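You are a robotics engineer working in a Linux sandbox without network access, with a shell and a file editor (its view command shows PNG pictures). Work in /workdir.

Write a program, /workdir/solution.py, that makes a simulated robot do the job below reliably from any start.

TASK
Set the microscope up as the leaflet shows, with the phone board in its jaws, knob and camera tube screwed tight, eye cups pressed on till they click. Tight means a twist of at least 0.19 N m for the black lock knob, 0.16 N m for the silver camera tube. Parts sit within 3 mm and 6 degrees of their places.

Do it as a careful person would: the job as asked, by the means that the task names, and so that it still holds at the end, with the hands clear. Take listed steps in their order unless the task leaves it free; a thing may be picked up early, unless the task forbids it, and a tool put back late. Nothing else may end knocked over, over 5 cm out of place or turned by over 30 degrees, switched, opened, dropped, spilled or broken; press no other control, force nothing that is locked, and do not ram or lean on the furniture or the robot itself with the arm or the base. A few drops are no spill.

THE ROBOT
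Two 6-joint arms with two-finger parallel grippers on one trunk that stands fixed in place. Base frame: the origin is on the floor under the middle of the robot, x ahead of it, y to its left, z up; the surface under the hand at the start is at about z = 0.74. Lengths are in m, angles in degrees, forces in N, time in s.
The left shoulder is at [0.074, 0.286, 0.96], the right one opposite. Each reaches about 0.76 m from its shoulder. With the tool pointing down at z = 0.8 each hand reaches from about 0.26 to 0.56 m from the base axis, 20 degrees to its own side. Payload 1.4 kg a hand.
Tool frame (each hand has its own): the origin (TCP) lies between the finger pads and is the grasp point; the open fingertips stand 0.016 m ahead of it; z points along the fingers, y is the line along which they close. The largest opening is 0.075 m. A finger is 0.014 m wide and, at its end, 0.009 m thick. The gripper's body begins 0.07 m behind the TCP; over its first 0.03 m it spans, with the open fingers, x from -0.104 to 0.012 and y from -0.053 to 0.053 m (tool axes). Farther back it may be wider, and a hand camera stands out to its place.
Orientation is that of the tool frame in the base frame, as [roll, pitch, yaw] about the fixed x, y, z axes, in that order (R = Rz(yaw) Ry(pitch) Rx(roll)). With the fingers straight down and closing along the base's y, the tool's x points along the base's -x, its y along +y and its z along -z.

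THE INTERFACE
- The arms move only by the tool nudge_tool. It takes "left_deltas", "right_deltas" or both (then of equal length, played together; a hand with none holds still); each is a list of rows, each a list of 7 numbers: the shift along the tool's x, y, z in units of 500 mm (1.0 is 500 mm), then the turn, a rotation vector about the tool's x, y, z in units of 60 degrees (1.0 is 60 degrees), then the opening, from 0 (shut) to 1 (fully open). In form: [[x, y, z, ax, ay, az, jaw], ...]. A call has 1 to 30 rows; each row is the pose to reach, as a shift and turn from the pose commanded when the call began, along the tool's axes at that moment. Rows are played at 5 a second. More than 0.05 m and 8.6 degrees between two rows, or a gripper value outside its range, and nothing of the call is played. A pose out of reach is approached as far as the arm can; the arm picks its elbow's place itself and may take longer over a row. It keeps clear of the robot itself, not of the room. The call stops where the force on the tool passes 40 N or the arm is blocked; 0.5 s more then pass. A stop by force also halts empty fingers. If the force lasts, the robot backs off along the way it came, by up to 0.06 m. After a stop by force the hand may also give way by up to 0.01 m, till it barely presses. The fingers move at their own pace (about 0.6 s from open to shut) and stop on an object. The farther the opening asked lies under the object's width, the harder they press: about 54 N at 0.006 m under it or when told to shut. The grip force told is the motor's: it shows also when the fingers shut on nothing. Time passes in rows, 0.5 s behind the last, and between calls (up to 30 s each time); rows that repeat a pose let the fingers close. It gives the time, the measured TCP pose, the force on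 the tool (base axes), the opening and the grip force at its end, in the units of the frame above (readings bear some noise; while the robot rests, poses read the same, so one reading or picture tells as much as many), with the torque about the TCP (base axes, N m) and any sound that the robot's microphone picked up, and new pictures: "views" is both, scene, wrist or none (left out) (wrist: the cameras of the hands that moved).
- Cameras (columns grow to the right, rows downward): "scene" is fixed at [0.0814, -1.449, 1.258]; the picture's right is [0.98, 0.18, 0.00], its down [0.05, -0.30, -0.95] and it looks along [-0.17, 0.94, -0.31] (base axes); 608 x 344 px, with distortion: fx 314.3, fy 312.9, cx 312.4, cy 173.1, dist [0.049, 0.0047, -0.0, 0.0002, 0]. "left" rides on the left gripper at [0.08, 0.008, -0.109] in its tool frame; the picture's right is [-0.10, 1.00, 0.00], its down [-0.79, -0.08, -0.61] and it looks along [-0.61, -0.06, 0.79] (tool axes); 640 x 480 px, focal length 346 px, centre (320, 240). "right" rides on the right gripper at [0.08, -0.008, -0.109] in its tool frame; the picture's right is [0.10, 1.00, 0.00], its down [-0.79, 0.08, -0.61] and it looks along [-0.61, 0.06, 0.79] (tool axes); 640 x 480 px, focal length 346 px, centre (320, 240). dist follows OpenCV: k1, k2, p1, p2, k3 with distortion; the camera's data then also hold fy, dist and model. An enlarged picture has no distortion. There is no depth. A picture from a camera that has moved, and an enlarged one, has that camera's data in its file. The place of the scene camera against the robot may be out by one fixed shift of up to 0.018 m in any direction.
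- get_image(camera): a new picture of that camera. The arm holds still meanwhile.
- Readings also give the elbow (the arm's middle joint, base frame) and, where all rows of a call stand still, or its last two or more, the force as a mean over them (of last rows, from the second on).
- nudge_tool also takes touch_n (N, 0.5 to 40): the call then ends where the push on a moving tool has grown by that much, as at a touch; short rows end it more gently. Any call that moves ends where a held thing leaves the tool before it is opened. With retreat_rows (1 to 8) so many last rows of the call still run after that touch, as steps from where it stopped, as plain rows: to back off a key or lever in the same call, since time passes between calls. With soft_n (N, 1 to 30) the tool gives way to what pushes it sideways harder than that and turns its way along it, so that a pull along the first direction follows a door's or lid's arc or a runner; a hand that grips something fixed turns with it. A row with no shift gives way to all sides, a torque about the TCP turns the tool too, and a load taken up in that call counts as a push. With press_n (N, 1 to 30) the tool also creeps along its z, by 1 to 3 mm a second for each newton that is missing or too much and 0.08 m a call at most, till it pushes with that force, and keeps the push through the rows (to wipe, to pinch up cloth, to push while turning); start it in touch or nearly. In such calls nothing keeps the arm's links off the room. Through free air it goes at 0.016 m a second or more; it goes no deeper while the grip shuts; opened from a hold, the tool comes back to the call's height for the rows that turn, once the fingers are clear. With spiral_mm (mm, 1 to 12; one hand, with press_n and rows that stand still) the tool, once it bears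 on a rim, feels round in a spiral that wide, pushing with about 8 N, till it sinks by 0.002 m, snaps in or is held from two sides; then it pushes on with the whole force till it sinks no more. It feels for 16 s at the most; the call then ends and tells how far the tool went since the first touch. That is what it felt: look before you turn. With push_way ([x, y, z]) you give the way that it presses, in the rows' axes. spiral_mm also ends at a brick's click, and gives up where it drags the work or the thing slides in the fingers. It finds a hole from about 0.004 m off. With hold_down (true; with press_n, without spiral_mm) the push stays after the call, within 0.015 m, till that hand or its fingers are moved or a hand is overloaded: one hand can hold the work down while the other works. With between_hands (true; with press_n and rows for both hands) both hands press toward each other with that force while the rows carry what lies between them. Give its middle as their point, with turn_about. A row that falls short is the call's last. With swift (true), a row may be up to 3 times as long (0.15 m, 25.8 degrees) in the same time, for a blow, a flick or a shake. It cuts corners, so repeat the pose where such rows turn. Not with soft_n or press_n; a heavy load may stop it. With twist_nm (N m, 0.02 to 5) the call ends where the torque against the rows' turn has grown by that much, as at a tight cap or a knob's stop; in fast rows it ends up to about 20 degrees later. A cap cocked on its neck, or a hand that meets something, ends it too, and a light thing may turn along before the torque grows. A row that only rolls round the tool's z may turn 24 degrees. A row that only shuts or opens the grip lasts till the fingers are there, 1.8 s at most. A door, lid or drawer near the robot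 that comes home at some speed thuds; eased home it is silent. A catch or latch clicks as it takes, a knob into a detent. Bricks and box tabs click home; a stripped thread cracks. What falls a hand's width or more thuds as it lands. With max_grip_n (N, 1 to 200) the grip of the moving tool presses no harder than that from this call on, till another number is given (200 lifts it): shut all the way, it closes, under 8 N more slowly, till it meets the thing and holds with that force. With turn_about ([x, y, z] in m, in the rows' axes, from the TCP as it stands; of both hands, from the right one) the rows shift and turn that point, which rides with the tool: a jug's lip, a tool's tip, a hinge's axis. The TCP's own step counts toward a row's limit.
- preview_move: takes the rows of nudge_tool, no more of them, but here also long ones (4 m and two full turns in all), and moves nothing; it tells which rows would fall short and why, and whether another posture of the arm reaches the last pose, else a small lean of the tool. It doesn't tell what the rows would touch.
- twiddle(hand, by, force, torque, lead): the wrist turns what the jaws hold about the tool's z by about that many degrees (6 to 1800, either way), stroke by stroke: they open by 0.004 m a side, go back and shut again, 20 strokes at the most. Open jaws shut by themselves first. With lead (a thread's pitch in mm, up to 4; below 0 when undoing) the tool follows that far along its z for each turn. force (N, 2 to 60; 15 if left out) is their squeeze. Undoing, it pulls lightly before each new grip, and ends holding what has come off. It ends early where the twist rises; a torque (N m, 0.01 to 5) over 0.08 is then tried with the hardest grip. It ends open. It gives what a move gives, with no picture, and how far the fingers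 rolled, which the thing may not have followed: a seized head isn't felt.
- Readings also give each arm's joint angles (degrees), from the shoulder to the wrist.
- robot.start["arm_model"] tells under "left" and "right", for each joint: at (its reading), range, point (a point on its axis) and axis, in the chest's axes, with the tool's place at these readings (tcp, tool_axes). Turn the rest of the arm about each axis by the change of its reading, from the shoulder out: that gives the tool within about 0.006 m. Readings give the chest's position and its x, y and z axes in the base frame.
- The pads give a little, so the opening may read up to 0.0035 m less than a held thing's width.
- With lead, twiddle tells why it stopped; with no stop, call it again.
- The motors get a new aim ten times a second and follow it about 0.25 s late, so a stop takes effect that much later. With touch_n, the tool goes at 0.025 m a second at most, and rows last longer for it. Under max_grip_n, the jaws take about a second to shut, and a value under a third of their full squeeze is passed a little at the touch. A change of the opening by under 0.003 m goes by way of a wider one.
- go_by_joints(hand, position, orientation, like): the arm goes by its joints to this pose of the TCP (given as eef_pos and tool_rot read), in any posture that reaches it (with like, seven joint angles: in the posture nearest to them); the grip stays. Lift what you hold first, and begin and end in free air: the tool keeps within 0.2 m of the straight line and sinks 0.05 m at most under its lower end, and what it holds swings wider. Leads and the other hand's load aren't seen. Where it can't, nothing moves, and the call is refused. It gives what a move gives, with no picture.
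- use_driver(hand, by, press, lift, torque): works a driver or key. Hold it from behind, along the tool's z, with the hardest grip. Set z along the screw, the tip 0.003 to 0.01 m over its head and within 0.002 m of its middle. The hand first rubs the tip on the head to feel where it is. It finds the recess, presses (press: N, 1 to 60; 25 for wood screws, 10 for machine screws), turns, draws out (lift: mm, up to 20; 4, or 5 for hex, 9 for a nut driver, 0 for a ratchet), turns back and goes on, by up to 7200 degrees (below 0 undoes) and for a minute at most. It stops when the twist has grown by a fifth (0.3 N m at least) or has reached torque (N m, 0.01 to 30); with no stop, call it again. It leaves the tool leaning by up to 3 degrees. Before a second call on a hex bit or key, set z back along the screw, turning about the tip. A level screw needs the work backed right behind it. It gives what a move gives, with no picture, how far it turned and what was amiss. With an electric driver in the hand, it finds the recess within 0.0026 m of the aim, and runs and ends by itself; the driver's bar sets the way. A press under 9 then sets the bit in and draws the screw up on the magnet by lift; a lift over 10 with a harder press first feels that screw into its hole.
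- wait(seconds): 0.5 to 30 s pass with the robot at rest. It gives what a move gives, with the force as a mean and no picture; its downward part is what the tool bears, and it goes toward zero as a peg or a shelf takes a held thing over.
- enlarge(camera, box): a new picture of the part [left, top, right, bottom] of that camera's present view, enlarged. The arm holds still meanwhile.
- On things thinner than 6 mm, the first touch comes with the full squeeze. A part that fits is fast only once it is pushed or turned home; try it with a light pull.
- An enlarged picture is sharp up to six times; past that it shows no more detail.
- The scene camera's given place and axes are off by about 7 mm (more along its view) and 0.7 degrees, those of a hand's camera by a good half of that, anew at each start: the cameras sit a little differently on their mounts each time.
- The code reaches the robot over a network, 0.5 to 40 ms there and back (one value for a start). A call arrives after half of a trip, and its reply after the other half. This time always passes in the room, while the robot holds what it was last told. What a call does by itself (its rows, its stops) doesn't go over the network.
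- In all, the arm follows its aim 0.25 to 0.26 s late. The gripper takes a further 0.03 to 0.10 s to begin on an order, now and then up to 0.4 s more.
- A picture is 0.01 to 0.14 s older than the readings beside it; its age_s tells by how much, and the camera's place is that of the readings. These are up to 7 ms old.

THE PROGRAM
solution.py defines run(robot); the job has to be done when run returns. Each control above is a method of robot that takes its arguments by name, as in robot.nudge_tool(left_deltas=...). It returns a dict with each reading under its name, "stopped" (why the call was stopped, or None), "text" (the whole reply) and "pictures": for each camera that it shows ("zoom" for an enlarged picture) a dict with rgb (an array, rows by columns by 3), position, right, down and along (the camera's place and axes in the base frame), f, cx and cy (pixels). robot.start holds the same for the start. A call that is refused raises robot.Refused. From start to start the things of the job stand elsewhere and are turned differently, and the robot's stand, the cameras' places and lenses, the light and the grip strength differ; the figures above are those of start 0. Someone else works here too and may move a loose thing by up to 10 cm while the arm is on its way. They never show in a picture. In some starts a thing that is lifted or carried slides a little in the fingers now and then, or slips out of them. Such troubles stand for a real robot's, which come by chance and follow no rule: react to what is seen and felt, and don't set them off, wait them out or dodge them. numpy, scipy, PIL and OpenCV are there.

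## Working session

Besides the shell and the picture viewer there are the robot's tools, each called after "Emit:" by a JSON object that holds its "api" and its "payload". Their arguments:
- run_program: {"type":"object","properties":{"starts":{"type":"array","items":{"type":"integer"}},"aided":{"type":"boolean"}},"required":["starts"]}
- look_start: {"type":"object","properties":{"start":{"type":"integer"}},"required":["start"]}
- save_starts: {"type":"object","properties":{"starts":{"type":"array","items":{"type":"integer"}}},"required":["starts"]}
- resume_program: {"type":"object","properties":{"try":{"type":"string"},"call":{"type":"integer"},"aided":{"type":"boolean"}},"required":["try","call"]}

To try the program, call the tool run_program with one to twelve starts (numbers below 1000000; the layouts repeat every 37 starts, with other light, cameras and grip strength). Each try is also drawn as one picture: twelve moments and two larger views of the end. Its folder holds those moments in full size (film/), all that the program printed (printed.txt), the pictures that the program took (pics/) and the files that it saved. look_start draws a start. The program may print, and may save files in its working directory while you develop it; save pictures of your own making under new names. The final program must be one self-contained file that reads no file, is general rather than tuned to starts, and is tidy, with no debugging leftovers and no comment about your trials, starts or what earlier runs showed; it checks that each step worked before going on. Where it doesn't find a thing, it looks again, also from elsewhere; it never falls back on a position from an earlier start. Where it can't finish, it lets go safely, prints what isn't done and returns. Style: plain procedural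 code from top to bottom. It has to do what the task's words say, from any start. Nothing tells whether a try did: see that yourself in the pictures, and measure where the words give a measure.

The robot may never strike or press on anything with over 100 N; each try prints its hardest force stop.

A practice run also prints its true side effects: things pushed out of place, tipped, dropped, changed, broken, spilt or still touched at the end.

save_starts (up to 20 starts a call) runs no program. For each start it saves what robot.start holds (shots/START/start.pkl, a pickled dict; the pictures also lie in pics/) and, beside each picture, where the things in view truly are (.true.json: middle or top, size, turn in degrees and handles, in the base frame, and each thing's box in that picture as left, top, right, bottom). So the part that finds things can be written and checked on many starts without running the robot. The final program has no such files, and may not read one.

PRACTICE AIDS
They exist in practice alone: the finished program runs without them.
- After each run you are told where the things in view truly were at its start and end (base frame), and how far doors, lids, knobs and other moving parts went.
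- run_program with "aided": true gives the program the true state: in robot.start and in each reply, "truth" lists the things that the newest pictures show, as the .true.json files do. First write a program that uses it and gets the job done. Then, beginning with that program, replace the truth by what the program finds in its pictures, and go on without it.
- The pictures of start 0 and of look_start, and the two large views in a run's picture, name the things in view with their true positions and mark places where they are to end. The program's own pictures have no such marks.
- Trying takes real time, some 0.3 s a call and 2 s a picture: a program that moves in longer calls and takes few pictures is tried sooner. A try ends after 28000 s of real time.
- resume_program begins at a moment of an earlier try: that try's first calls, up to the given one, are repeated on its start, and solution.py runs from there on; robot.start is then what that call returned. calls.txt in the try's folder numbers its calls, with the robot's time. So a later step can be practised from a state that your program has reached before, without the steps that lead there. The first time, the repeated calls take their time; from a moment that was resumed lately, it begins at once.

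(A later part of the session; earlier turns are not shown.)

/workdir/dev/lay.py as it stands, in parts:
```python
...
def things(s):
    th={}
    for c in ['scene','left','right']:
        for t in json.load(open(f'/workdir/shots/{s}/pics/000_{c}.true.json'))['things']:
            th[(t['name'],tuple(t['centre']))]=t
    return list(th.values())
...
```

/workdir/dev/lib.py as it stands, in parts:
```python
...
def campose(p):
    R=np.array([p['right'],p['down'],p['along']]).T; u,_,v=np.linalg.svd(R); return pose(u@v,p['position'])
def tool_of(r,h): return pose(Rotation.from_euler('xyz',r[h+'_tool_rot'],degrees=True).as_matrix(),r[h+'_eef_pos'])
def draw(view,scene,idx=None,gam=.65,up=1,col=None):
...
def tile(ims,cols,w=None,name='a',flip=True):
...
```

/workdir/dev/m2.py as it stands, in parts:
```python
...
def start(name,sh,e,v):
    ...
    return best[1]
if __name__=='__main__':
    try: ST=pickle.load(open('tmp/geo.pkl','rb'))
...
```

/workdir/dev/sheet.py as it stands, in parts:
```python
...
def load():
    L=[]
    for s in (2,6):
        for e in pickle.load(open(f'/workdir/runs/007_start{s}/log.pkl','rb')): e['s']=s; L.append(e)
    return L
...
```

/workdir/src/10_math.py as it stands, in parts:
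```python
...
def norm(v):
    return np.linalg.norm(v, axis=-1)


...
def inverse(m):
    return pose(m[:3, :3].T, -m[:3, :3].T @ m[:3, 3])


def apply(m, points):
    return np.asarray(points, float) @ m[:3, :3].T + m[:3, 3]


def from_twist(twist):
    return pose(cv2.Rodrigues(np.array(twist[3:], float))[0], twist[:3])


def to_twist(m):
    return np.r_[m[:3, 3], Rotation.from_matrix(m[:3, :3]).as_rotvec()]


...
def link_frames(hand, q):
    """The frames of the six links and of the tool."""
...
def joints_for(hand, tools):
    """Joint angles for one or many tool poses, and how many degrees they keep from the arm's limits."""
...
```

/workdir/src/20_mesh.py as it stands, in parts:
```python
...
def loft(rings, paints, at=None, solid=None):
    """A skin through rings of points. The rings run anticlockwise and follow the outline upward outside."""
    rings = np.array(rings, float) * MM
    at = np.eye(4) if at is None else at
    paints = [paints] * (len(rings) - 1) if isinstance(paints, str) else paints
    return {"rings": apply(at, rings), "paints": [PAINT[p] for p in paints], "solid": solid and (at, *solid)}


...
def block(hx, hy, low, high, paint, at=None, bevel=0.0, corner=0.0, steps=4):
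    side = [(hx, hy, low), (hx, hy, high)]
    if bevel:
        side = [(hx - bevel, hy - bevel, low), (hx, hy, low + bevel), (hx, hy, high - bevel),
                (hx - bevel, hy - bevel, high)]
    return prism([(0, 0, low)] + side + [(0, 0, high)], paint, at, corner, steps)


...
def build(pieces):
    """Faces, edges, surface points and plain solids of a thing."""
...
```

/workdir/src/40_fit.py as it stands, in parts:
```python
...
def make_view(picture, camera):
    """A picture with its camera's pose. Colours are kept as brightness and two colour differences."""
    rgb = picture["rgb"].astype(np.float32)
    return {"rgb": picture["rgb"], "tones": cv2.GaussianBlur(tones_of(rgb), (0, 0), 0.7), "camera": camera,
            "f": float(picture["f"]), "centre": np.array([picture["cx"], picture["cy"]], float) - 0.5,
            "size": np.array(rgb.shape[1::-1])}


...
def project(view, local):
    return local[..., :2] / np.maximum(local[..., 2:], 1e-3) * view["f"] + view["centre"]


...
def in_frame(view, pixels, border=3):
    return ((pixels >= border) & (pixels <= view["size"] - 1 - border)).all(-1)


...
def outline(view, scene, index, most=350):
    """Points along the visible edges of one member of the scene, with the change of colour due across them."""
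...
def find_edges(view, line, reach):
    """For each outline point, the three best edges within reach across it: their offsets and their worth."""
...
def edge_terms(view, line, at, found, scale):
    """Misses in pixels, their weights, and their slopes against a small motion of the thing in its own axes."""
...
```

View /workdir/tmp/a.png

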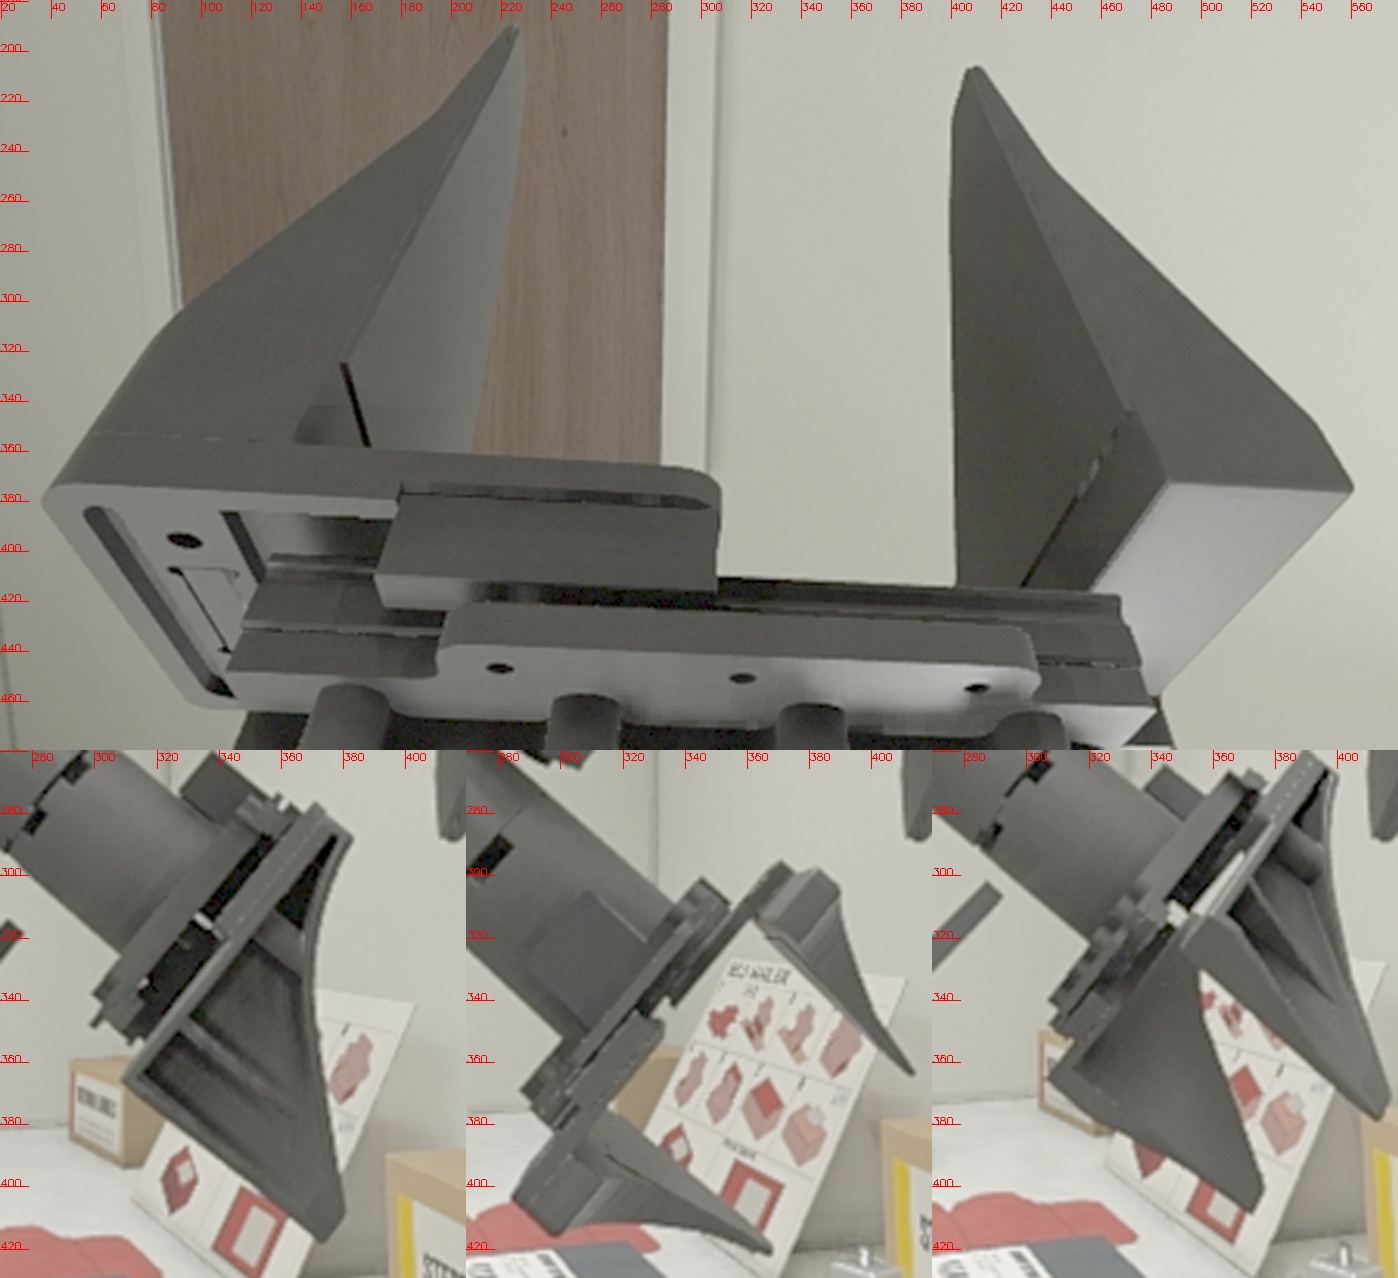

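```bash
cd /workdir; cat dev/meas.py; sed -n 1,30p dev/m2.py
```

```text
from lib import *
def closeups():
    L=[]
    for s in (2,6):
        for e in pickle.load(open(f'/workdir/runs/007_start{s}/log.pkl','rb')): e['s']=s; L.append(e)
    return L
def slide(view,shape,at,rng=90):
    """shift search: returns the pose after turning the camera"""
    l=outline(view,[(shape,at)],0,120)
    g=cv2.GaussianBlur(view['tones'],(0,0),2); gx=cv2.Sobel(g,-1,1,0)/8; gy=cv2.Sobel(g,-1,0,1)/8
    d=np.stack(np.meshgrid(np.arange(-rng,rng+1,3),np.arange(-rng,rng+1,3)),-1).reshape(-1,2)
    px=l['pixels'][:,None]+d
    s=edge_strength(sample(gx,px)*l['across'][:,None,:1]+sample(gy,px)*l['across'][:,None,1:],l['change'])
    b=d[(s/(s+3)).sum(0).argmax()]
    c=apply(at,shape['middle']); r=unit(rays_of(view,project(view,c)+b)); c=unit(c)
    return turn(np.cross(c,r)+1e-12,angle_between(c,r))@at
def fitgeo(make,P,free,views,ats,sched=((14,6),(8,3),(5,2),(3,1.2),(3,1)),sig=(.004,.03),ats0=None,psig=2.0,verbose=True):
    """joint fit of params and a pose per view"""
    P=dict(P); P0=dict(P); ats=list(ats); ats0=ats0 or list(ats); n=len(free)
    for reach,scale in sched:
        sh=build(make(P)); dV=[(build(make({**P,k:P[k]+.01}))['points']-sh['points'])/.01 for k in free]
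        lines=[outline(v,[(sh,a)],0,500) for v,a in zip(views,ats)]
        found=[l and find_edges(v,l,reach) for v,l in zip(views,lines)]
        Js=[l and np.array([d[sh['edges'][l['edges'],0]]*(1-l['part'][:,None])+d[sh['edges'][l['edges'],1]]*l['part'][:,None] for d in dV]).reshape(n,len(l['part']),3) for l in lines]
        for it in range(6):
            N=n+6*len(views); H=np.zeros((N,N)); g=np.zeros(N); st=[]
            H[:n,:n]+=np.eye(n)/psig**2; g[:n]+=np.array([P0[k]-P[k] for k in free])/psig**2
            for i,(v,l) in enumerate(zip(views,lines)):
                s=slice(n+6*i,n+6*i+6)
                W=np.diag(np.repeat([1/sig[0]**2,1/sig[1]**2],3)); H[s,s]+=W; g[s]+=W@to_twist(inverse(ats[i])@ats0[i])
                if l is None: st.append(0); continue
                m,w,J,_=edge_terms(v,l,ats[i],found[i],scale); st.append(round(float(w.mean()),2))
                J=np.c_[(Js[i]*J[None,:,:3]).sum(-1).T,J]; ix=np.r_[np.arange(n),n+6*i+np.arange(6)]
                w=w/scale**2*.3
                H[np.ix_(ix,ix)]+=J.T@(J*w[:,None]); g[ix]+=J.T@(w*m)
            x=np.linalg.solve(H,g)
            for j,k in enumerate(free): P[k]+=x[j]
            for i,l in enumerate(lines):
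                ats[i]=ats[i]@from_twist(x[n+6*i:n+6*i+6])
                if l is not None and n: l['points']=l['points']+np.tensordot(x[:n],Js[i],1)
    sd=np.sqrt(np.diag(np.linalg.inv(H)))
    if verbose: print(' '.join(f'{k}={P[k]:.2f}({sd[j]:.2f})' for j,k in enumerate(free)),'| fit',st[:14])
    return P,ats,st
def truth_pose(t,shape):
    R=turn('z',t['yaw'])
    return shift(*t['centre'])@R@shift(*-shape['middle'])
from meas import *
L=closeups()
def plate(P): return [block(55,28,0,10,'white',bevel=P['bv'],corner=P['c'])]+[patch(P['w'],P['w'],10,'hole',mm(s*P['x'])) for s in (1,-1)]
def extr(prof,h0,h1,paint,at):
    c=np.mean(prof,0)
    return loft([[(*c,h0)]*len(prof),[(*p,h0) for p in prof],[(*p,h1) for p in prof],[(*c,h1)]*len(prof)],paint,at)
XZ=turn('x',90)
def jaw(P):
    return [block(P['pw'],P['pw'],0,P['z0'],'silver',mm(P['px']),bevel=.7),block(10,23,P['z0'],P['z1'],'brown'),
      extr([(-10,P['z1']),(P['x1'],P['z1']),(P['x1'],P['z2']),(P['x2'],27),(-10,27)],-23,23,'brown',XZ)]+[
      extr([(P['y1'],P['z1']),(23,P['z1']),(23,P['z4']),(P['y2'],P['z4']),(P['y1'],P['z3'])],*( (P['x1'],10) if s>0 else (-10,-P['x1'])),'brown',turn('z',90*s)@XZ) for s in (1,-1)]
def board(P): return [block(34.5,18,0,P['t'],'green',corner=P['c'],steps=2),block(P['sx'],P['sy'],P['t'],P['sh'],'beige',mm(P['x'],P['y'])),block(P['cx'],P['cy'],P['t'],P['ch'],'black',mm(P['x2'],P['y2']))]
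def column(P): return [prism([(0,0,0),(15-P['b0'],12-P['b0'],0),(15,12,P['d0']),(15,12,P['h']-P['d']),(15-P['b'],12-P['b'],P['h']),(0,0,P['h'])],'silver'),drum(P['r'],P['h'],153,'steel',sides=12)]
def sleeve(P): return [collar(23,20,P['w'],0,48,P['l'],P['d'],'black')]
def knob(P): return [drum(P['r'],0,19,'black',bevel=P['b'])]
def cup(P): return [lathe([(P['ri'],0),(P['r'],0),(P['r'],15),(P['rt'],15),(P['ri'],15-P['d']),(P['ri'],0)],'rubber')]
def tube(P): return [lathe([(P['ri'],0),(P['r0'],0),(P['r0'],P['z']),(P['r'],P['z']),(P['r'],34),(P['rt'],34),(P['ri'],34-P['d']),(P['ri'],0)],'silver')]
def eyepiece(P): return [drum(P['r0'],0,P['z0']+1,'silver',bevel=P['b0']),lathe([(0,P['z0']),(15,P['z0']),(15,P['w0']),(15,P['w1']),(15,P['z1']-P['b']),(15-P['b'],P['z1']),(P['r2'],P['z1']),(P['r2'],52-P['b2']),(P['r2']-P['b2'],52),(0,52)],['black']*2+['white']+['black']*6)]
def camera(P): return [drum(P['r0'],0,P['z0']+1,'silver',bevel=1),drum(21,P['z0'],56,'red',bevel=P['b']),patch(P['r'],0,56,'black',sides=28)]
def arm(P):
    o=[collar(23.1,20.1,P['w'],0,50,2.5,2.3,'blue'),lathe([(P['ri'],P['z0']),(P['ro'],P['z0']),(P['ro'],P['z1']),(P['ri']+P['l'],P['z1']),(P['ri'],P['z1']-P['d']),(P['ri'],P['z0'])],'blue',mm(0,-P['y']),36),
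       block(P['bw'],29,P['z0'],P['bz'],'blue',mm(0,-49))]
    for s in (1,-1): o+=[drum(P['kr'],23,P['kx'],'black',mm(0,P['ky'],P['kz'])@turn('y',90*s),bevel=1),block(P['lw'],P['ll'],P['bz'],P['lz'],'blue',mm(s*P['lx'],-P['ly']))]
    return o
def lamp(P):
    H=mm(0,-P['hy'],P['hz'])@turn('x',P['ha'])
    return [block(P['pw'],P['pw'],0,P['z0']+1,'silver',bevel=1),block(9,9,P['z0'],P['z1'],'black',bevel=P['b'],corner=P['b']*1.01,steps=1),drum(P['nr'],P['z1'],P['nz'],'silver',sides=10),
      drum(P['nr'],0,18,'silver',mm(0,0,P['nz'])@turn('x',P['na']),sides=10),lathe([(0,-P['hl']),(P['hb'],-P['hl']),(P['hr'],-P['hc']),(P['hr'],0),(0,0)],'black',H,20)]
def body(P):
    A=mm(0,P['ay'],P['az'])@turn('x',P['a'])
```

```bash
cd /workdir; cat > dev/m3.py <<'E'
from meas import *
def fit2(P,free,items,ats,sched,sig=(.003,.007),ats0=None,psig=5.0):
    """items: (view, make, group)"""
    P=dict(P); P0=dict(P); ats=list(ats); ats0=ats0 or list(ats); n=len(free); G=len(ats)
    for reach,scale in sched:
        cache={}
        lines=[];found=[];Js=[]
        for v,make,g in items:
            if make not in cache:
                sh=build(make(P)); cache[make]=sh,[(build(make({**P,k:P[k]+.01}))['points']-sh['points'])/.01 for k in free]
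            sh,dV=cache[make]
            l=outline(v,[(sh,ats[g])],0,300)
            if l is not None:
                keep=l['border']&(l['pixels'][:,1]<345)&(l['points'][:,2]>-.052)
                l={k:x[keep] for k,x in l.items()}
            lines.append(l); found.append(l and find_edges(v,l,reach))
            Js.append(l and np.array([d[sh['edges'][l['edges'],0]]*(1-l['part'][:,None])+d[sh['edges'][l['edges'],1]]*l['part'][:,None] for d in dV]).reshape(n,len(l['part']),3))
        for it in range(5):
            N=n+6*G; H=np.zeros((N,N)); gg=np.zeros(N); st=[]
            H[:n,:n]+=np.eye(n)/psig**2; gg[:n]+=np.array([P0[k]-P[k] for k in free])/psig**2
            for g in range(G):
                s=slice(n+6*g,n+6*g+6); E=ats[g]@inverse(ats0[g]); R=ats[g][:3,:3]; t=ats[g][:3,3]
                S=np.array([[0,-t[2],t[1]],[t[2],0,-t[0]],[-t[1],t[0],0]]); A=np.block([[R,S@R],[np.zeros((3,3)),R]])
                W=np.diag(np.repeat([1/sig[0]**2,1/sig[1]**2],3)); H[s,s]+=A.T@W@A; gg[s]-=A.T@W@to_twist(E)
            for i,((v,make,g),l) in enumerate(zip(items,lines)):
                if l is None: st.append(0); continue
                m,w,J,_=edge_terms(v,l,ats[g],found[i],scale); st.append(round(float(w.mean()),2))
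                J=np.c_[(Js[i]*J[None,:,:3]).sum(-1).T,J]; ix=np.r_[np.arange(n),n+6*g+np.arange(6)]
                w=w/scale**2*.3
                H[np.ix_(ix,ix)]+=J.T@(J*w[:,None]); gg[ix]+=J.T@(w*m)
            x=np.linalg.solve(H,gg)
            for j,k in enumerate(free): P[k]+=x[j]
            for g in range(G): ats[g]=ats[g]@from_twist(x[n+6*g:n+6*g+6])
            for i,l in enumerate(lines):
                if l is not None and n: l['points']=l['points']+np.tensordot(x[:n],Js[i],1)
    sd=np.sqrt(np.diag(np.linalg.inv(H)))
    print(' '.join(f'{k}={P[k]:.2f}({sd[j]:.2f})' for j,k in enumerate(free)),'| fit',st)
    return P,ats,st
def fingers(P,w):
    out=[]
    for s in (1,-1):
        rings=[]
        for k in range(5):
            z,xh,xl,t=[P[c+str(k)] for c in 'zhlt']; yi=w/2+P['g']+P['gs']*(16-z)/60
            r=[(xh,yi+t,z),(xl,yi+t,z),(xl,yi,z),(xh,yi,z)]
            if s<0: r=[(x,-y,z) for x,y,z in r[::-1]]
            rings.append(r)
        rings=[[tuple(np.mean(rings[0],0))]*4]+rings+[[tuple(np.mean(rings[-1],0))]*4]
        out.append(loft(rings,'hand'))
    return out
if __name__=='__main__':
    log,X,tr=pickle.load(open('/workdir/runs/012_start2/log.pkl','rb'))
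    P=dict(g=0,gs=1,z0=-62,h0=7,l0=-75,t0=21,z1=-48,h1=7,l1=-48,t1=21,z2=-12,h2=7,l2=-20,t2=7,z3=5,h3=7,l3=-9,t3=4.5,z4=16,h4=6,l4=-3,t4=2)
    mk={}
    def maker(w):
        w=round(w*1e3,1)
        if w>74: w=75
        return mk.setdefault(w,lambda P:fingers(P,w))
    items=[];ats=[]
    for h in HANDS:
        ats.append(inverse(X[h]))
        for e in log:
            if e['tag']=='fing' and e['h']==h: items.append((make_view(e['p'],None),maker(e['w']),len(ats)-1))
    def show(ix,name='a'):
        tile([draw(items[i][0],[(build(items[i][1](P)),ats[items[i][2]])],gam=.5)[150:400] for i in ix],2,None,name)
    show([0,3,4,7],'b')
    a0=list(ats)
    P,ats,st=fit2(P,[k for k in P if k not in('z0','h0','t0','l0')],items,ats,((25,10),(15,6),(8,3),(5,2),(3,1.2),(3,1)),ats0=a0)
    show([0,3,4,7])
    for a,b in zip(ats,a0): print(to_twist(b@inverse(a))*[1e3,1e3,1e3,57,57,57])
    pickle.dump(P,open('/workdir/tmp/fing.pkl','wb'))
E
python dev/m3.py
```

```text
g=-0.01(0.15) gs=1.88(0.40) z1=-51.35(1.71) h1=11.41(1.42) l1=-53.07(3.10) t1=19.59(0.42) z2=-13.51(1.79) h2=11.08(1.43) l2=-28.16(1.67) t2=5.34(0.28) z3=5.95(2.75) h3=10.67(1.51) l3=-12.62(2.47) t3=2.81(0.41) z4=15.63(1.75) h4=9.11(1.49) l4=-1.48(1.78) t4=2.66(0.33) | fit [0.54, 0.42, 0.69, 0.84, 0.68, 0.39, 0.52, 0.52]
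[-1.4055  1.0113  4.595  -0.0963  0.3246  0.147 ]
[ 1.5131 -1.6543 -3.1156  0.1077 -0.0293 -0.1301]
```

View /workdir/tmp/a.png

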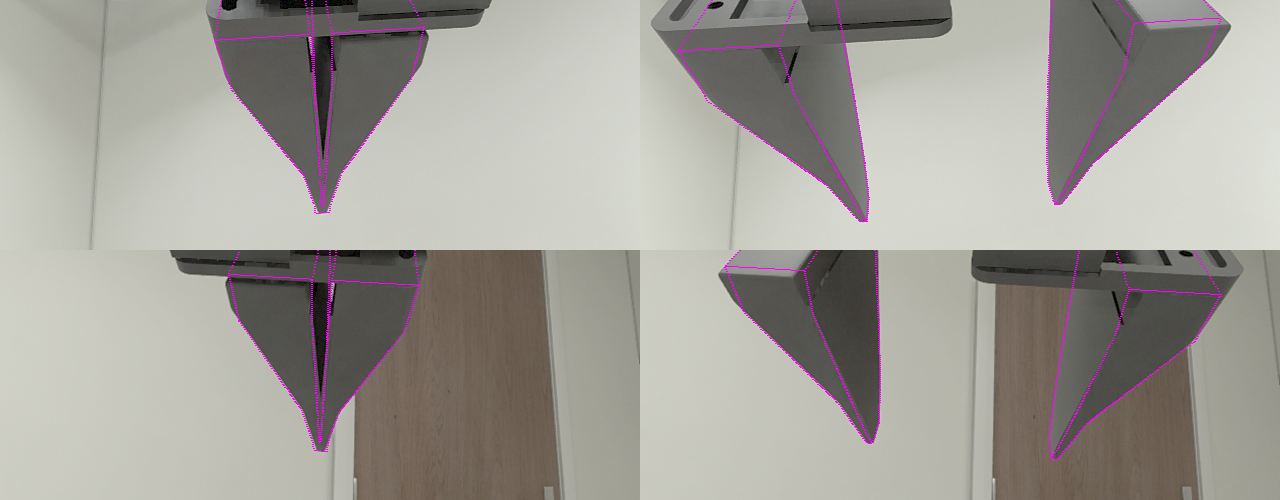

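```bash
cd /workdir; cat > tmp/t.py <<'E'
import sys; sys.path.insert(0,'/workdir/dev')
from m3 import *
log,X,tr=pickle.load(open('/workdir/runs/012_start2/log.pkl','rb'))
P=pickle.load(open('tmp/fing.pkl','rb')); P.update(z0=-64,h0=11,t0=20)
mk={}
def maker(w):
    w=round(w*1e3,1)
    if w>74: w=75
    return mk.setdefault(w,lambda P:fingers(P,w))
items=[];ats=[]
for h in HANDS:
    ats.append(inverse(X[h]))
    for e in log:
        if e['tag']=='fing' and e['h']==h: items.append((make_view(e['p'],None),maker(e['w']),len(ats)-1))
Xs=[]
for s in range(20):
    st=pickle.load(open(f'shots/{s}/start.pkl','rb'))
    for h in HANDS:
        x=inverse(tool_of(st,h))@campose(st['pictures'][h]); Xs.append(x[:3,3]*[1,SIDE[h],1])
        ats.append(inverse(x)); items.append((make_view(st['pictures'][h],None),maker(.075),len(ats)-1))
print(np.mean(Xs,0),np.std(Xs,0))
a0=list(ats)
P,ats,st=fit2(P,[],items,ats,((25,10),(15,6),(8,3)),ats0=a0)
P,ats,st=fit2(P,[k for k in P if k not in('z0','h0','t0','l0')],items,ats,((8,3),(5,2),(3,1.2),(3,1),(3,1)),ats0=a0)
E=np.array([to_twist(b@inverse(a))*[1e3,1e3,1e3,57,57,57] for a,b in zip(ats,a0)])
print(E[:8]); print(E.mean(0),E.std(0),np.abs(E).max(0))
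D=np.array([(inverse(a)[:3,3]-inverse(b)[:3,3])*1e3 for a,b in zip(ats,a0)]); print(D.mean(0),D.std(0),np.sort(norm(D)).round(1))
pickle.dump(P,open('/workdir/tmp/fing2.pkl','wb'))
E
python tmp/t.py
```

```text
[ 0.0801  0.0079 -0.1085] [0.0005 0.0004 0.0004]
 | fit [0.8, 0.75, 0.92, 0.92, 0.81, 0.69, 0.63, 0.57, 0.64, 0.78, 0.81, 0.63, 0.71, 0.87, 0.84, 0.55, 0.79, 0.32, 0.9, 0.77, 0.92, 0.75, 0.51, 0.58, 0.87, 0.65, 0.87, 0.78, 0.82, 0.89, 0.84, 0.75, 0.67, 0.6, 0.85, 0.76, 0.82, 0.86, 0.81, 0.9, 0.86, 0.84, 0.85, 0.69, 0.89, 0.61, 0.76, 0.18]
g=-0.13(0.12) gs=2.26(0.25) z1=-45.75(0.76) h1=6.53(0.44) l1=-57.52(1.06) t1=19.66(0.33) z2=-10.13(0.64) h2=6.06(0.39) l2=-29.40(0.56) t2=6.59(0.18) z3=4.43(1.27) h3=6.02(0.48) l3=-17.48(1.14) t3=4.56(0.34) z4=16.28(0.57) h4=6.23(0.43) l4=-4.37(0.54) t4=2.73(0.11) | fit [0.05, 0.7, 0.9, 0.92, 0.07, 0.68, 0.58, 0.59, 0.66, 0.75, 0.77, 0.62, 0.68, 0.87, 0.82, 0.51, 0.79, 0.31, 0.87, 0.75, 0.91, 0.78, 0.7, 0.58, 0.83, 0.65, 0.83, 0.77, 0.81, 0.88, 0.85, 0.75, 0.66, 0.58, 0.83, 0.75, 0.82, 0.84, 0.81, 0.9, 0.84, 0.79, 0.83, 0.66, 0.88, 0.61, 0.71, 0.15]
[[-0.8492  3.0447  7.2765 -0.0242  0.2211  0.059 ]
 [ 0.9426 -0.0221 -0.645   0.0709  0.0537 -0.0463]
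 [ 1.5395 -1.5254 -7.1498  0.0877 -0.0574 -0.0211]
 [-0.5482  0.8746  3.6409 -0.0344 -0.2103 -0.2263]
 [-0.9382 -0.7331  5.358   0.387  -0.0972 -0.1359]
 [-0.396  -3.8898 -1.2357  0.2076  0.0797  0.2756]
 [-0.4002  2.913   7.2532 -0.0774  0.053   0.0993]
 [ 0.8675 -0.142  -0.5427 -0.0258  0.0878 -0.0772]]
[-0.202   0.0012 -0.1456  0.0047 -0.0091 -0.0065] [1.8719 2.3824 4.9019 0.1579 0.1146 0.1718] [ 5.0338  6.6477 10.6254  0.387   0.2395  0.3521]
[ 0.0345 -0.2363 -0.115 ] [3.7396 2.0104 3.8953] [ 0.9  1.   1.1  1.5  2.   2.   2.2  2.4  2.5  2.8  3.1  3.7  3.8  3.8  3.8  4.   4.   4.1  4.2  4.6  4.8  5.   5.   5.3  5.5  5.7  6.3  6.5  6.5  6.7  7.5  7.5  7.5
  7.6  7.6  7.8  7.9  8.5  8.6  8.6 11.1 11.1]
```

```bash
cd /workdir
python - <<'E'
import pickle,numpy as np
for s in (0,2,5,14):
    log,X,tr=pickle.load(open(f'/workdir/runs/012_start{s}/log.pkl','rb'))
    th={}
    for e in log:
        for t in e['truth']: th[(t['name'],tuple(t['centre']))]=t
    print(s,len(th))
    known=('microscope base','white stage plate','spot lamp','brown board jaw','green phone board','square column','black spacer sleeve','blue focus arm','binocular body','eyepiece','red eyepiece camera','black lock knob','rubber eye cup','silver camera tube')
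    for t in th.values():
        if t['name'] not in known: print('  ',t)
E
```

```text
0 19
   {'name': 'microscope carton', 'centre': [0.735, 0.4, 0.825], 'size': [0.3, 0.18, 0.17], 'yaw': -93.0, 'tilt': 0, 'foot_top_z': [0.74, 0.91]}
   {'name': 'packing insert', 'centre': [0.32, 0.17, 0.75], 'size': [0.22, 0.23, 0.021], 'yaw': -90.0, 'tilt': 0, 'foot_top_z': [0.74, 0.761]}
2 18
5 19
   {'name': 'packing insert', 'centre': [0.42, 0.12, 0.75], 'size': [0.22, 0.23, 0.021], 'yaw': -90.0, 'tilt': 0, 'foot_top_z': [0.74, 0.761]}
14 17
```

```bash
cd /workdir; cat > tmp/t.py <<'E'
import sys; sys.path.insert(0,'/workdir/dev')
from lib import *
import lay
known=('microscope base','white stage plate','spot lamp','brown board jaw','green phone board','square column','black spacer sleeve','blue focus arm','binocular body','eyepiece','red eyepiece camera','black lock knob','rubber eye cup','silver camera tube')
for s in range(20):
    for t in lay.things(s):
        if t['name'] not in known: print(s,t)
ims=[]
for s in (0,2,5,14):
    log,X,tr=pickle.load(open(f'/workdir/runs/012_start{s}/log.pkl','rb'))
    acc=np.zeros((500,900,3)); wt=np.zeros((500,900))+1e-9
    for e in log:
        if e['tag']!='survey': continue
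        v=make_view(e['p'],campose(e['p']))
        Y,Xx=np.meshgrid(1.0-np.arange(900)*.002,1.05-np.arange(500)*.002)
        P=np.stack([Xx,Y,Xx*0+.74],-1); loc=apply(inverse(v['camera']),P); px=project(v,loc)
        ok=in_frame(v,px)&(loc[...,2]>0)&((px[...,1]<195)|((px[...,1]<340)&(abs(px[...,0]-318)<70)))
        w=ok/norm(loc)**12
        im=cv2.remap(e['p']['rgb'],px.astype(np.float32),None,1)
        acc+=im*w[...,None]; wt+=w
    im=(acc/wt[...,None]).astype(np.uint8)[:,:,::-1].copy()
    for x in np.arange(.1,1.05,.1): cv2.putText(im,f'{x:.1f}',(0,int((1.05-x)/.002)),0,.4,(0,0,255),1)
    for y in np.arange(-.7,1,.1): cv2.putText(im,f'{y:.1f}',(int((1-y)/.002),495),0,.4,(0,0,255),1)
    ims.append(im)
cv2.imwrite('tmp/a.png',np.vstack([np.hstack(ims[:2]),np.hstack(ims[2:])]))
E
python tmp/t.py
```

```text
(no output)
```

View /workdir/tmp/a.png

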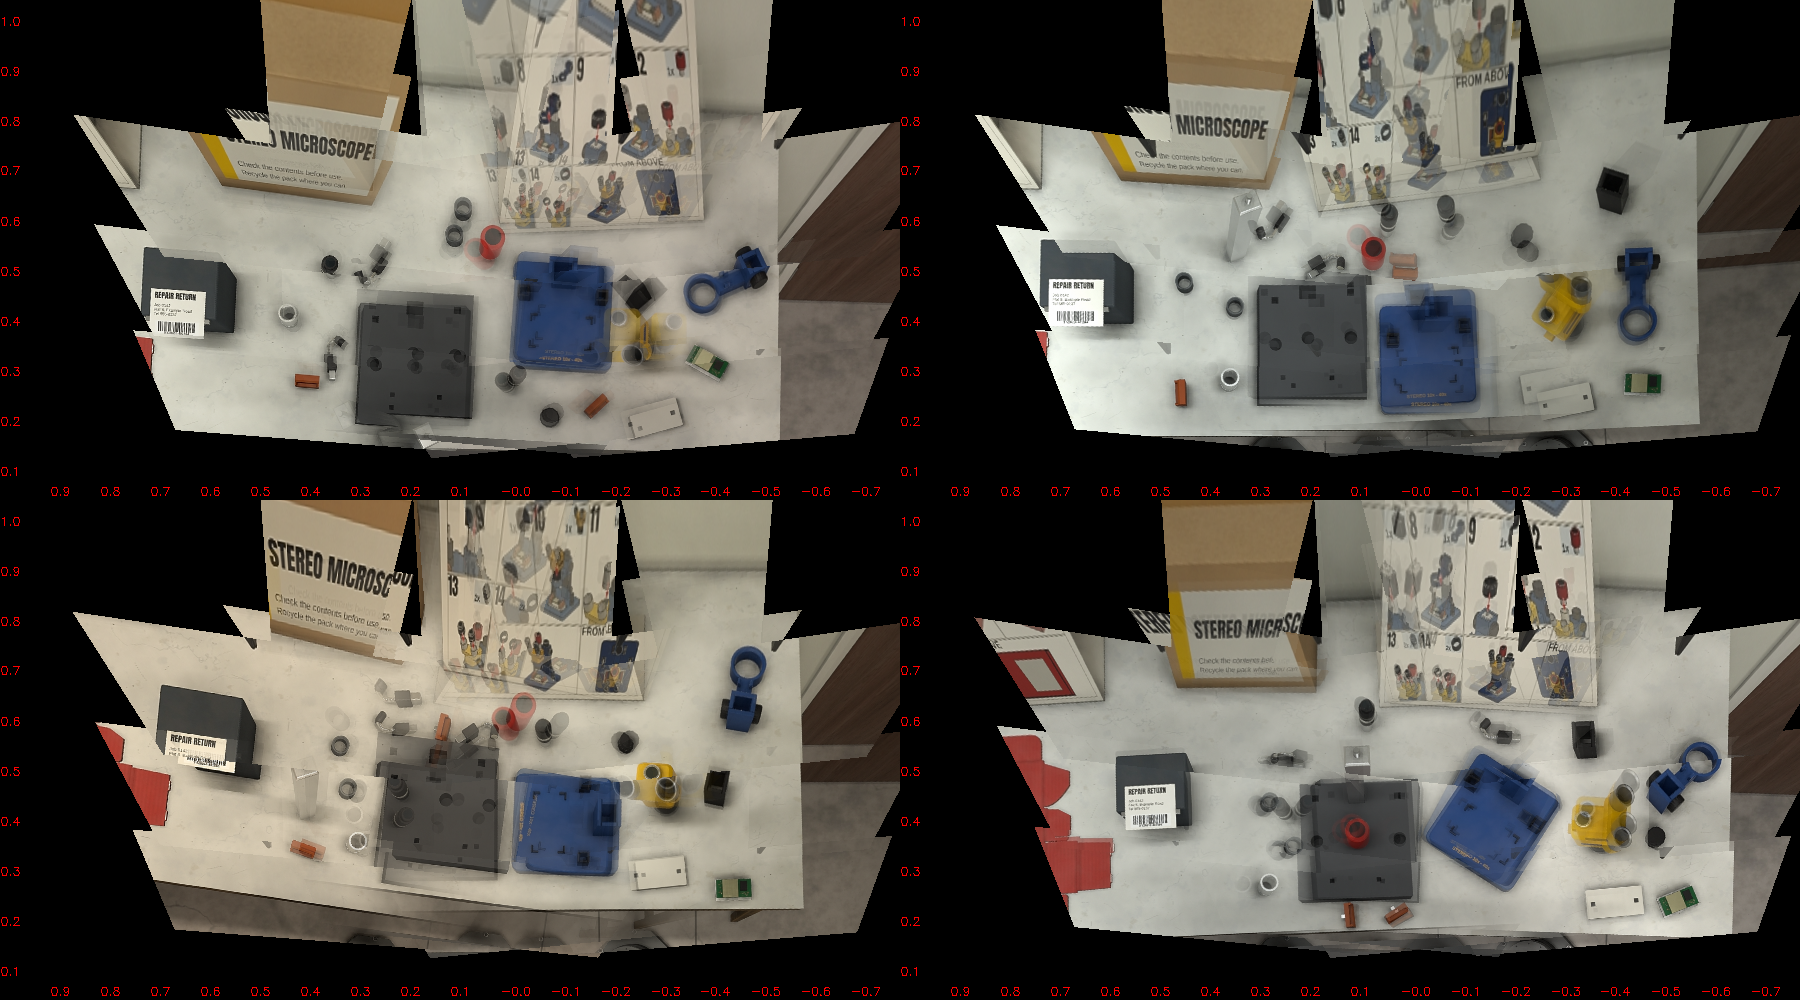

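```bash
cd /workdir
ls runs/008_start6 runs/009_start2 runs/010_start2; python - <<'E'
import pickle
for r in ('008_start6','009_start2','010_start2'):
    try:
        L=pickle.load(open(f'/workdir/runs/{r}/log.pkl','rb')); print(r,type(L),len(L)); e=L[1]; print(e.keys() if isinstance(e,dict) else str(e)[:600])
    except Exception as x: print(x)
E
head -c 1500 runs/010_start2/calls.txt
```

```text
runs/008_start6:
calls.txt
film
film.png
log.pkl
pics
printed.txt
solution.py

runs/009_start2:
calls.txt
film
film.png
log.pkl
pics
printed.txt
solution.py

runs/010_start2:
calls.txt
film
film.png
pics
printed.txt
solution.py
008_start6 <class 'tuple'> 3
[[ 9.64394260e-02 -7.86442534e-01 -6.10088172e-01  8.05511318e-02]
 [ 9.95338585e-01  7.57470421e-02  5.96949550e-02 -7.55073646e-03]
 [-7.34277245e-04 -6.13001245e-01  7.90081600e-01 -1.08580853e-01]
 [ 0.00000000e+00  0.00000000e+00  0.00000000e+00  1.00000000e+00]]
009_start2 <class 'list'> 167
dict_keys(['tag', 'qc', 'r', 'dt', 'n'])
[Errno 2] No such file or directory: '/workdir/runs/010_start2/log.pkl'
1 1.1 s go_by_joints
2 2.0 s go_by_joints
3 3.3 s nudge_tool
4 4.4 s nudge_tool
5 5.6 s nudge_tool
6 6.8 s nudge_tool
7 7.9 s nudge_tool
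8 9.2 s nudge_tool
9 10.4 s nudge_tool
10 11.5 s nudge_tool
11 12.7 s nudge_tool
12 13.8 s nudge_tool
13 15.2 s nudge_tool
14 16.3 s nudge_tool
15 17.6 s nudge_tool
16 18.8 s nudge_tool
17 19.9 s nudge_tool
18 21.2 s nudge_tool
19 22.4 s nudge_tool
20 23.6 s nudge_tool
21 24.7 s nudge_tool
22 25.9 s nudge_tool
23 27.2 s nudge_tool
24 28.3 s nudge_tool
25 29.5 s nudge_tool
26 30.7 s nudge_tool
27 31.8 s nudge_tool
28 33.1 s nudge_tool
29 34.3 s nudge_tool
30 35.6 s nudge_tool
31 36.7 s nudge_tool
32 37.8 s nudge_tool
33 39.2 s nudge_tool
34 40.3 s nudge_tool
35 41.4 s nudge_tool
36 42.6 s nudge_tool
37 43.7 s nudge_tool
38 45.0 s nudge_tool
39 46.1 s nudge_tool
40 47.3 s nudge_tool
41 48.4 s nudge_tool
42 49.6 s nudge_tool
43 51.0 s nudge_tool
44 52.1 s nudge_tool
45 53.2 s nudge_tool
46 54.3 s nudge_tool
47 55.5 s nudge_tool
48 56.9 s nudge_tool
49 58.0 s nudge_tool
50 59.1 s nudge_tool
51 60.3 s nudge_tool
52 61.4 s nudge_tool
53 62.8 s nudge_tool
54 64.0 s nudge_tool
55 65.1 s nudge_tool
56 66.2 s nudge_tool
57 67.3 s nudge_tool
58 68.7 s nudge_tool
59 69.9 s nudge_tool
60 71.0 s nudge_tool
61 72.2 s nudge_tool
62 73.3 s nudge_tool
63 74.6 s nudge_tool
64 75.7 s nudge_tool
65 76.9 s nudge_tool
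66 78.0 s nudge_tool
67 79.1 s nudge_tool
68 80.5 s nudge_tool
69 81.7 s nudge_tool
70 82.8 s nudge_tool
71 83.9 s nudge_tool
72 85.1 s nudge_tool
7
```

```bash
cd /workdir; cat > tmp/t.py <<'E'
import sys; sys.path.insert(0,'/workdir/dev')
from lib import *
L=pickle.load(open('runs/009_start2/log.pkl','rb'))
print(L[5]['r']['text'][:900] if 'text' in L[5]['r'] else L[5]['r'].keys())
def jac(h,q):
    F=link_frames(h,q); s=SIDE[h]
    ax=np.array([-s*F[0][:3,2],F[1][:3,1],F[2][:3,1],F[3][:3,1],s*F[4][:3,2],-s*F[5][:3,0]])
    return np.c_[np.cross(ax,F[6][:3,3]-np.array([f[:3,3] for f in F[:6]])),ax].T
h='right' if np.abs(joints_for('right',tool_of(L[5]['r'],'right'))[0]-L[5]['qc']).max()<8 else 'left'
D=[];T=[]
for e in L:
    r=e['r']; q=joints_for(h,tool_of(r,h))[0]
    D.append(e['qc']-q); T.append(jac(h,q).T@np.r_[r[h+'_force'],r[h+'_wrist_torque']])
D=np.array(D);T=np.array(T)
for j in range(6):
    a=np.polyfit(T[:,j],D[:,j],1); print(j,a,'res',np.std(D[:,j]-np.polyval(a,T[:,j])).round(3),'sd',D[:,j].std().round(3),T[:,j].std().round(3))
E
python tmp/t.py
```

```text
clock: 6.7
left_eef_pos: [0.2492, 0.5007, 1.1005]
left_tool_rot: [179.2, 29.8, -179.8]
left_force: [0.1, -2.4, -2.6]
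left_wrist_torque: [0.07, 0.03, 0.02]
left_width: 0.0749
left_gripper_force: 0.0
left_joint angles: [-53.9, -5.3, 0.0, 82.3, 83.6, 66.9, -49.4]
left_elbow: [0.0596, 0.2966, 1.2231]
right_eef_pos: [0.4236, -0.1176, 0.9139]
right_tool_rot: [179.6, 14.6, -180.0]
right_force: [5.1, 1.7, -0.1]
right_wrist_torque: [0.08, -0.01, 0.06]
right_width: 0.0748
right_gripper_force: 0.0
right_joint angles: [26.4, 27.1, 0.0, 85.1, 54.5, 96.1, 25.7]
right_elbow: [0.1856, -0.2369, 1.1976]
right joints allow a turn about the tool's z of: [90.0, -150.0]
chest position: [0.0001, -0.0, 0.96]
chest axes: [[1.0, 0.0, 0.0], [0.0, 1.0, 0.0], [0.0, 0.0, 1.0]]
0 [-1.2965  0.0463] res 0.372 sd 0.48 0.233
1 [ 1.9801 -0.6084] res 0.602 sd 1.095 0.462
2 [-0.4842 -0.0642] res 0.259 sd 0.716 1.377
3 [-0.6   -0.049] res 0.179 sd 0.674 1.083
4 [3.3981 0.0277] res 0.727 sd 0.787 0.088
5 [ 6.9447 -0.0041] res 0.352 sd 0.513 0.054
```

```bash
cd /workdir; cat >> tmp/t.py <<'E'
A=[];B=[]
for e in L:
    r=e['r']; q=joints_for(h,tool_of(r,h))[0]; J=jac(h,q)
    A.append(J[:3].T@r[h+'_force']); B.append(J[3:].T@r[h+'_wrist_torque'])
A=np.array(A);B=np.array(B)
for j in range(6):
    M=np.c_[A[:,j],B[:,j],np.ones(len(A))]; a=np.linalg.lstsq(M,D[:,j],rcond=None)[0]; print(j,a,np.std(D[:,j]-M@a).round(3))
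for e in L[20:32]: print(e['tag'],(e['qc']-joints_for(h,tool_of(e['r'],h))[0]).round(2),e['r'][h+'_force'],e['r'][h+'_wrist_torque'])
E
python tmp/t.py | tail -18
```

```text
0 [-0.5563  7.3972  0.0884] 0.23
1 [ 1.1277 12.7811 -0.5268] 0.467
2 [-0.3748 -4.4187 -0.0584] 0.232
3 [-0.547  -2.0562 -0.0427] 0.174
4 [  1.6722 -11.612    0.0381] 0.314
5 [ 5.2157 -3.5408  0.0456] 0.247
ramp [ 0.6  -1.45  0.68  0.81  0.98  0.42] [4.6, 2.1, 0.2] [0.03, -0.01, 0.03]
ramp [ 0.64 -1.38  0.39  0.72  0.98  0.42] [4.8, 1.3, 0.4] [0.07, 0.0, 0.05]
ramp [ 0.69 -1.38  0.37  0.79  1.03  0.47] [4.5, 1.3, -0.2] [0.08, -0.04, 0.03]
ramp [ 0.74 -1.41  0.39  0.87  1.1   0.61] [3.5, 0.9, 0.2] [0.05, -0.05, 0.03]
ramp [ 0.77 -1.36  0.37  0.79  1.19  0.63] [4.0, 1.7, -0.6] [0.09, -0.03, 0.02]
ramp [ 0.75 -1.4   0.4   0.84  1.23  0.61] [4.4, 2.2, 0.6] [0.08, 0.01, 0.06]
ramp [ 0.76 -1.49  0.51  0.82  1.18  0.62] [3.9, 1.3, 0.3] [0.08, -0.04, 0.06]
ramp [ 0.61 -1.61  0.63  0.57  0.85  0.74] [4.6, 1.2, 0.0] [0.05, 0.01, 0.04]
ramp [ 0.6  -1.67  0.71  0.55  0.82  0.82] [3.8, 2.0, 0.3] [0.12, -0.04, 0.03]
ramp [ 0.62 -1.72  0.77  0.6   0.86  0.84] [3.2, 1.2, 0.3] [0.05, -0.01, 0.03]
ramp [ 0.66 -1.75  0.79  0.66  0.91  0.88] [4.3, 0.7, 0.0] [0.09, 0.0, 0.06]
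ramp [ 0.66 -1.35  0.63  0.78  0.91  0.92] [4.4, 2.3, 0.6] [0.04, 0.03, 0.02]
```

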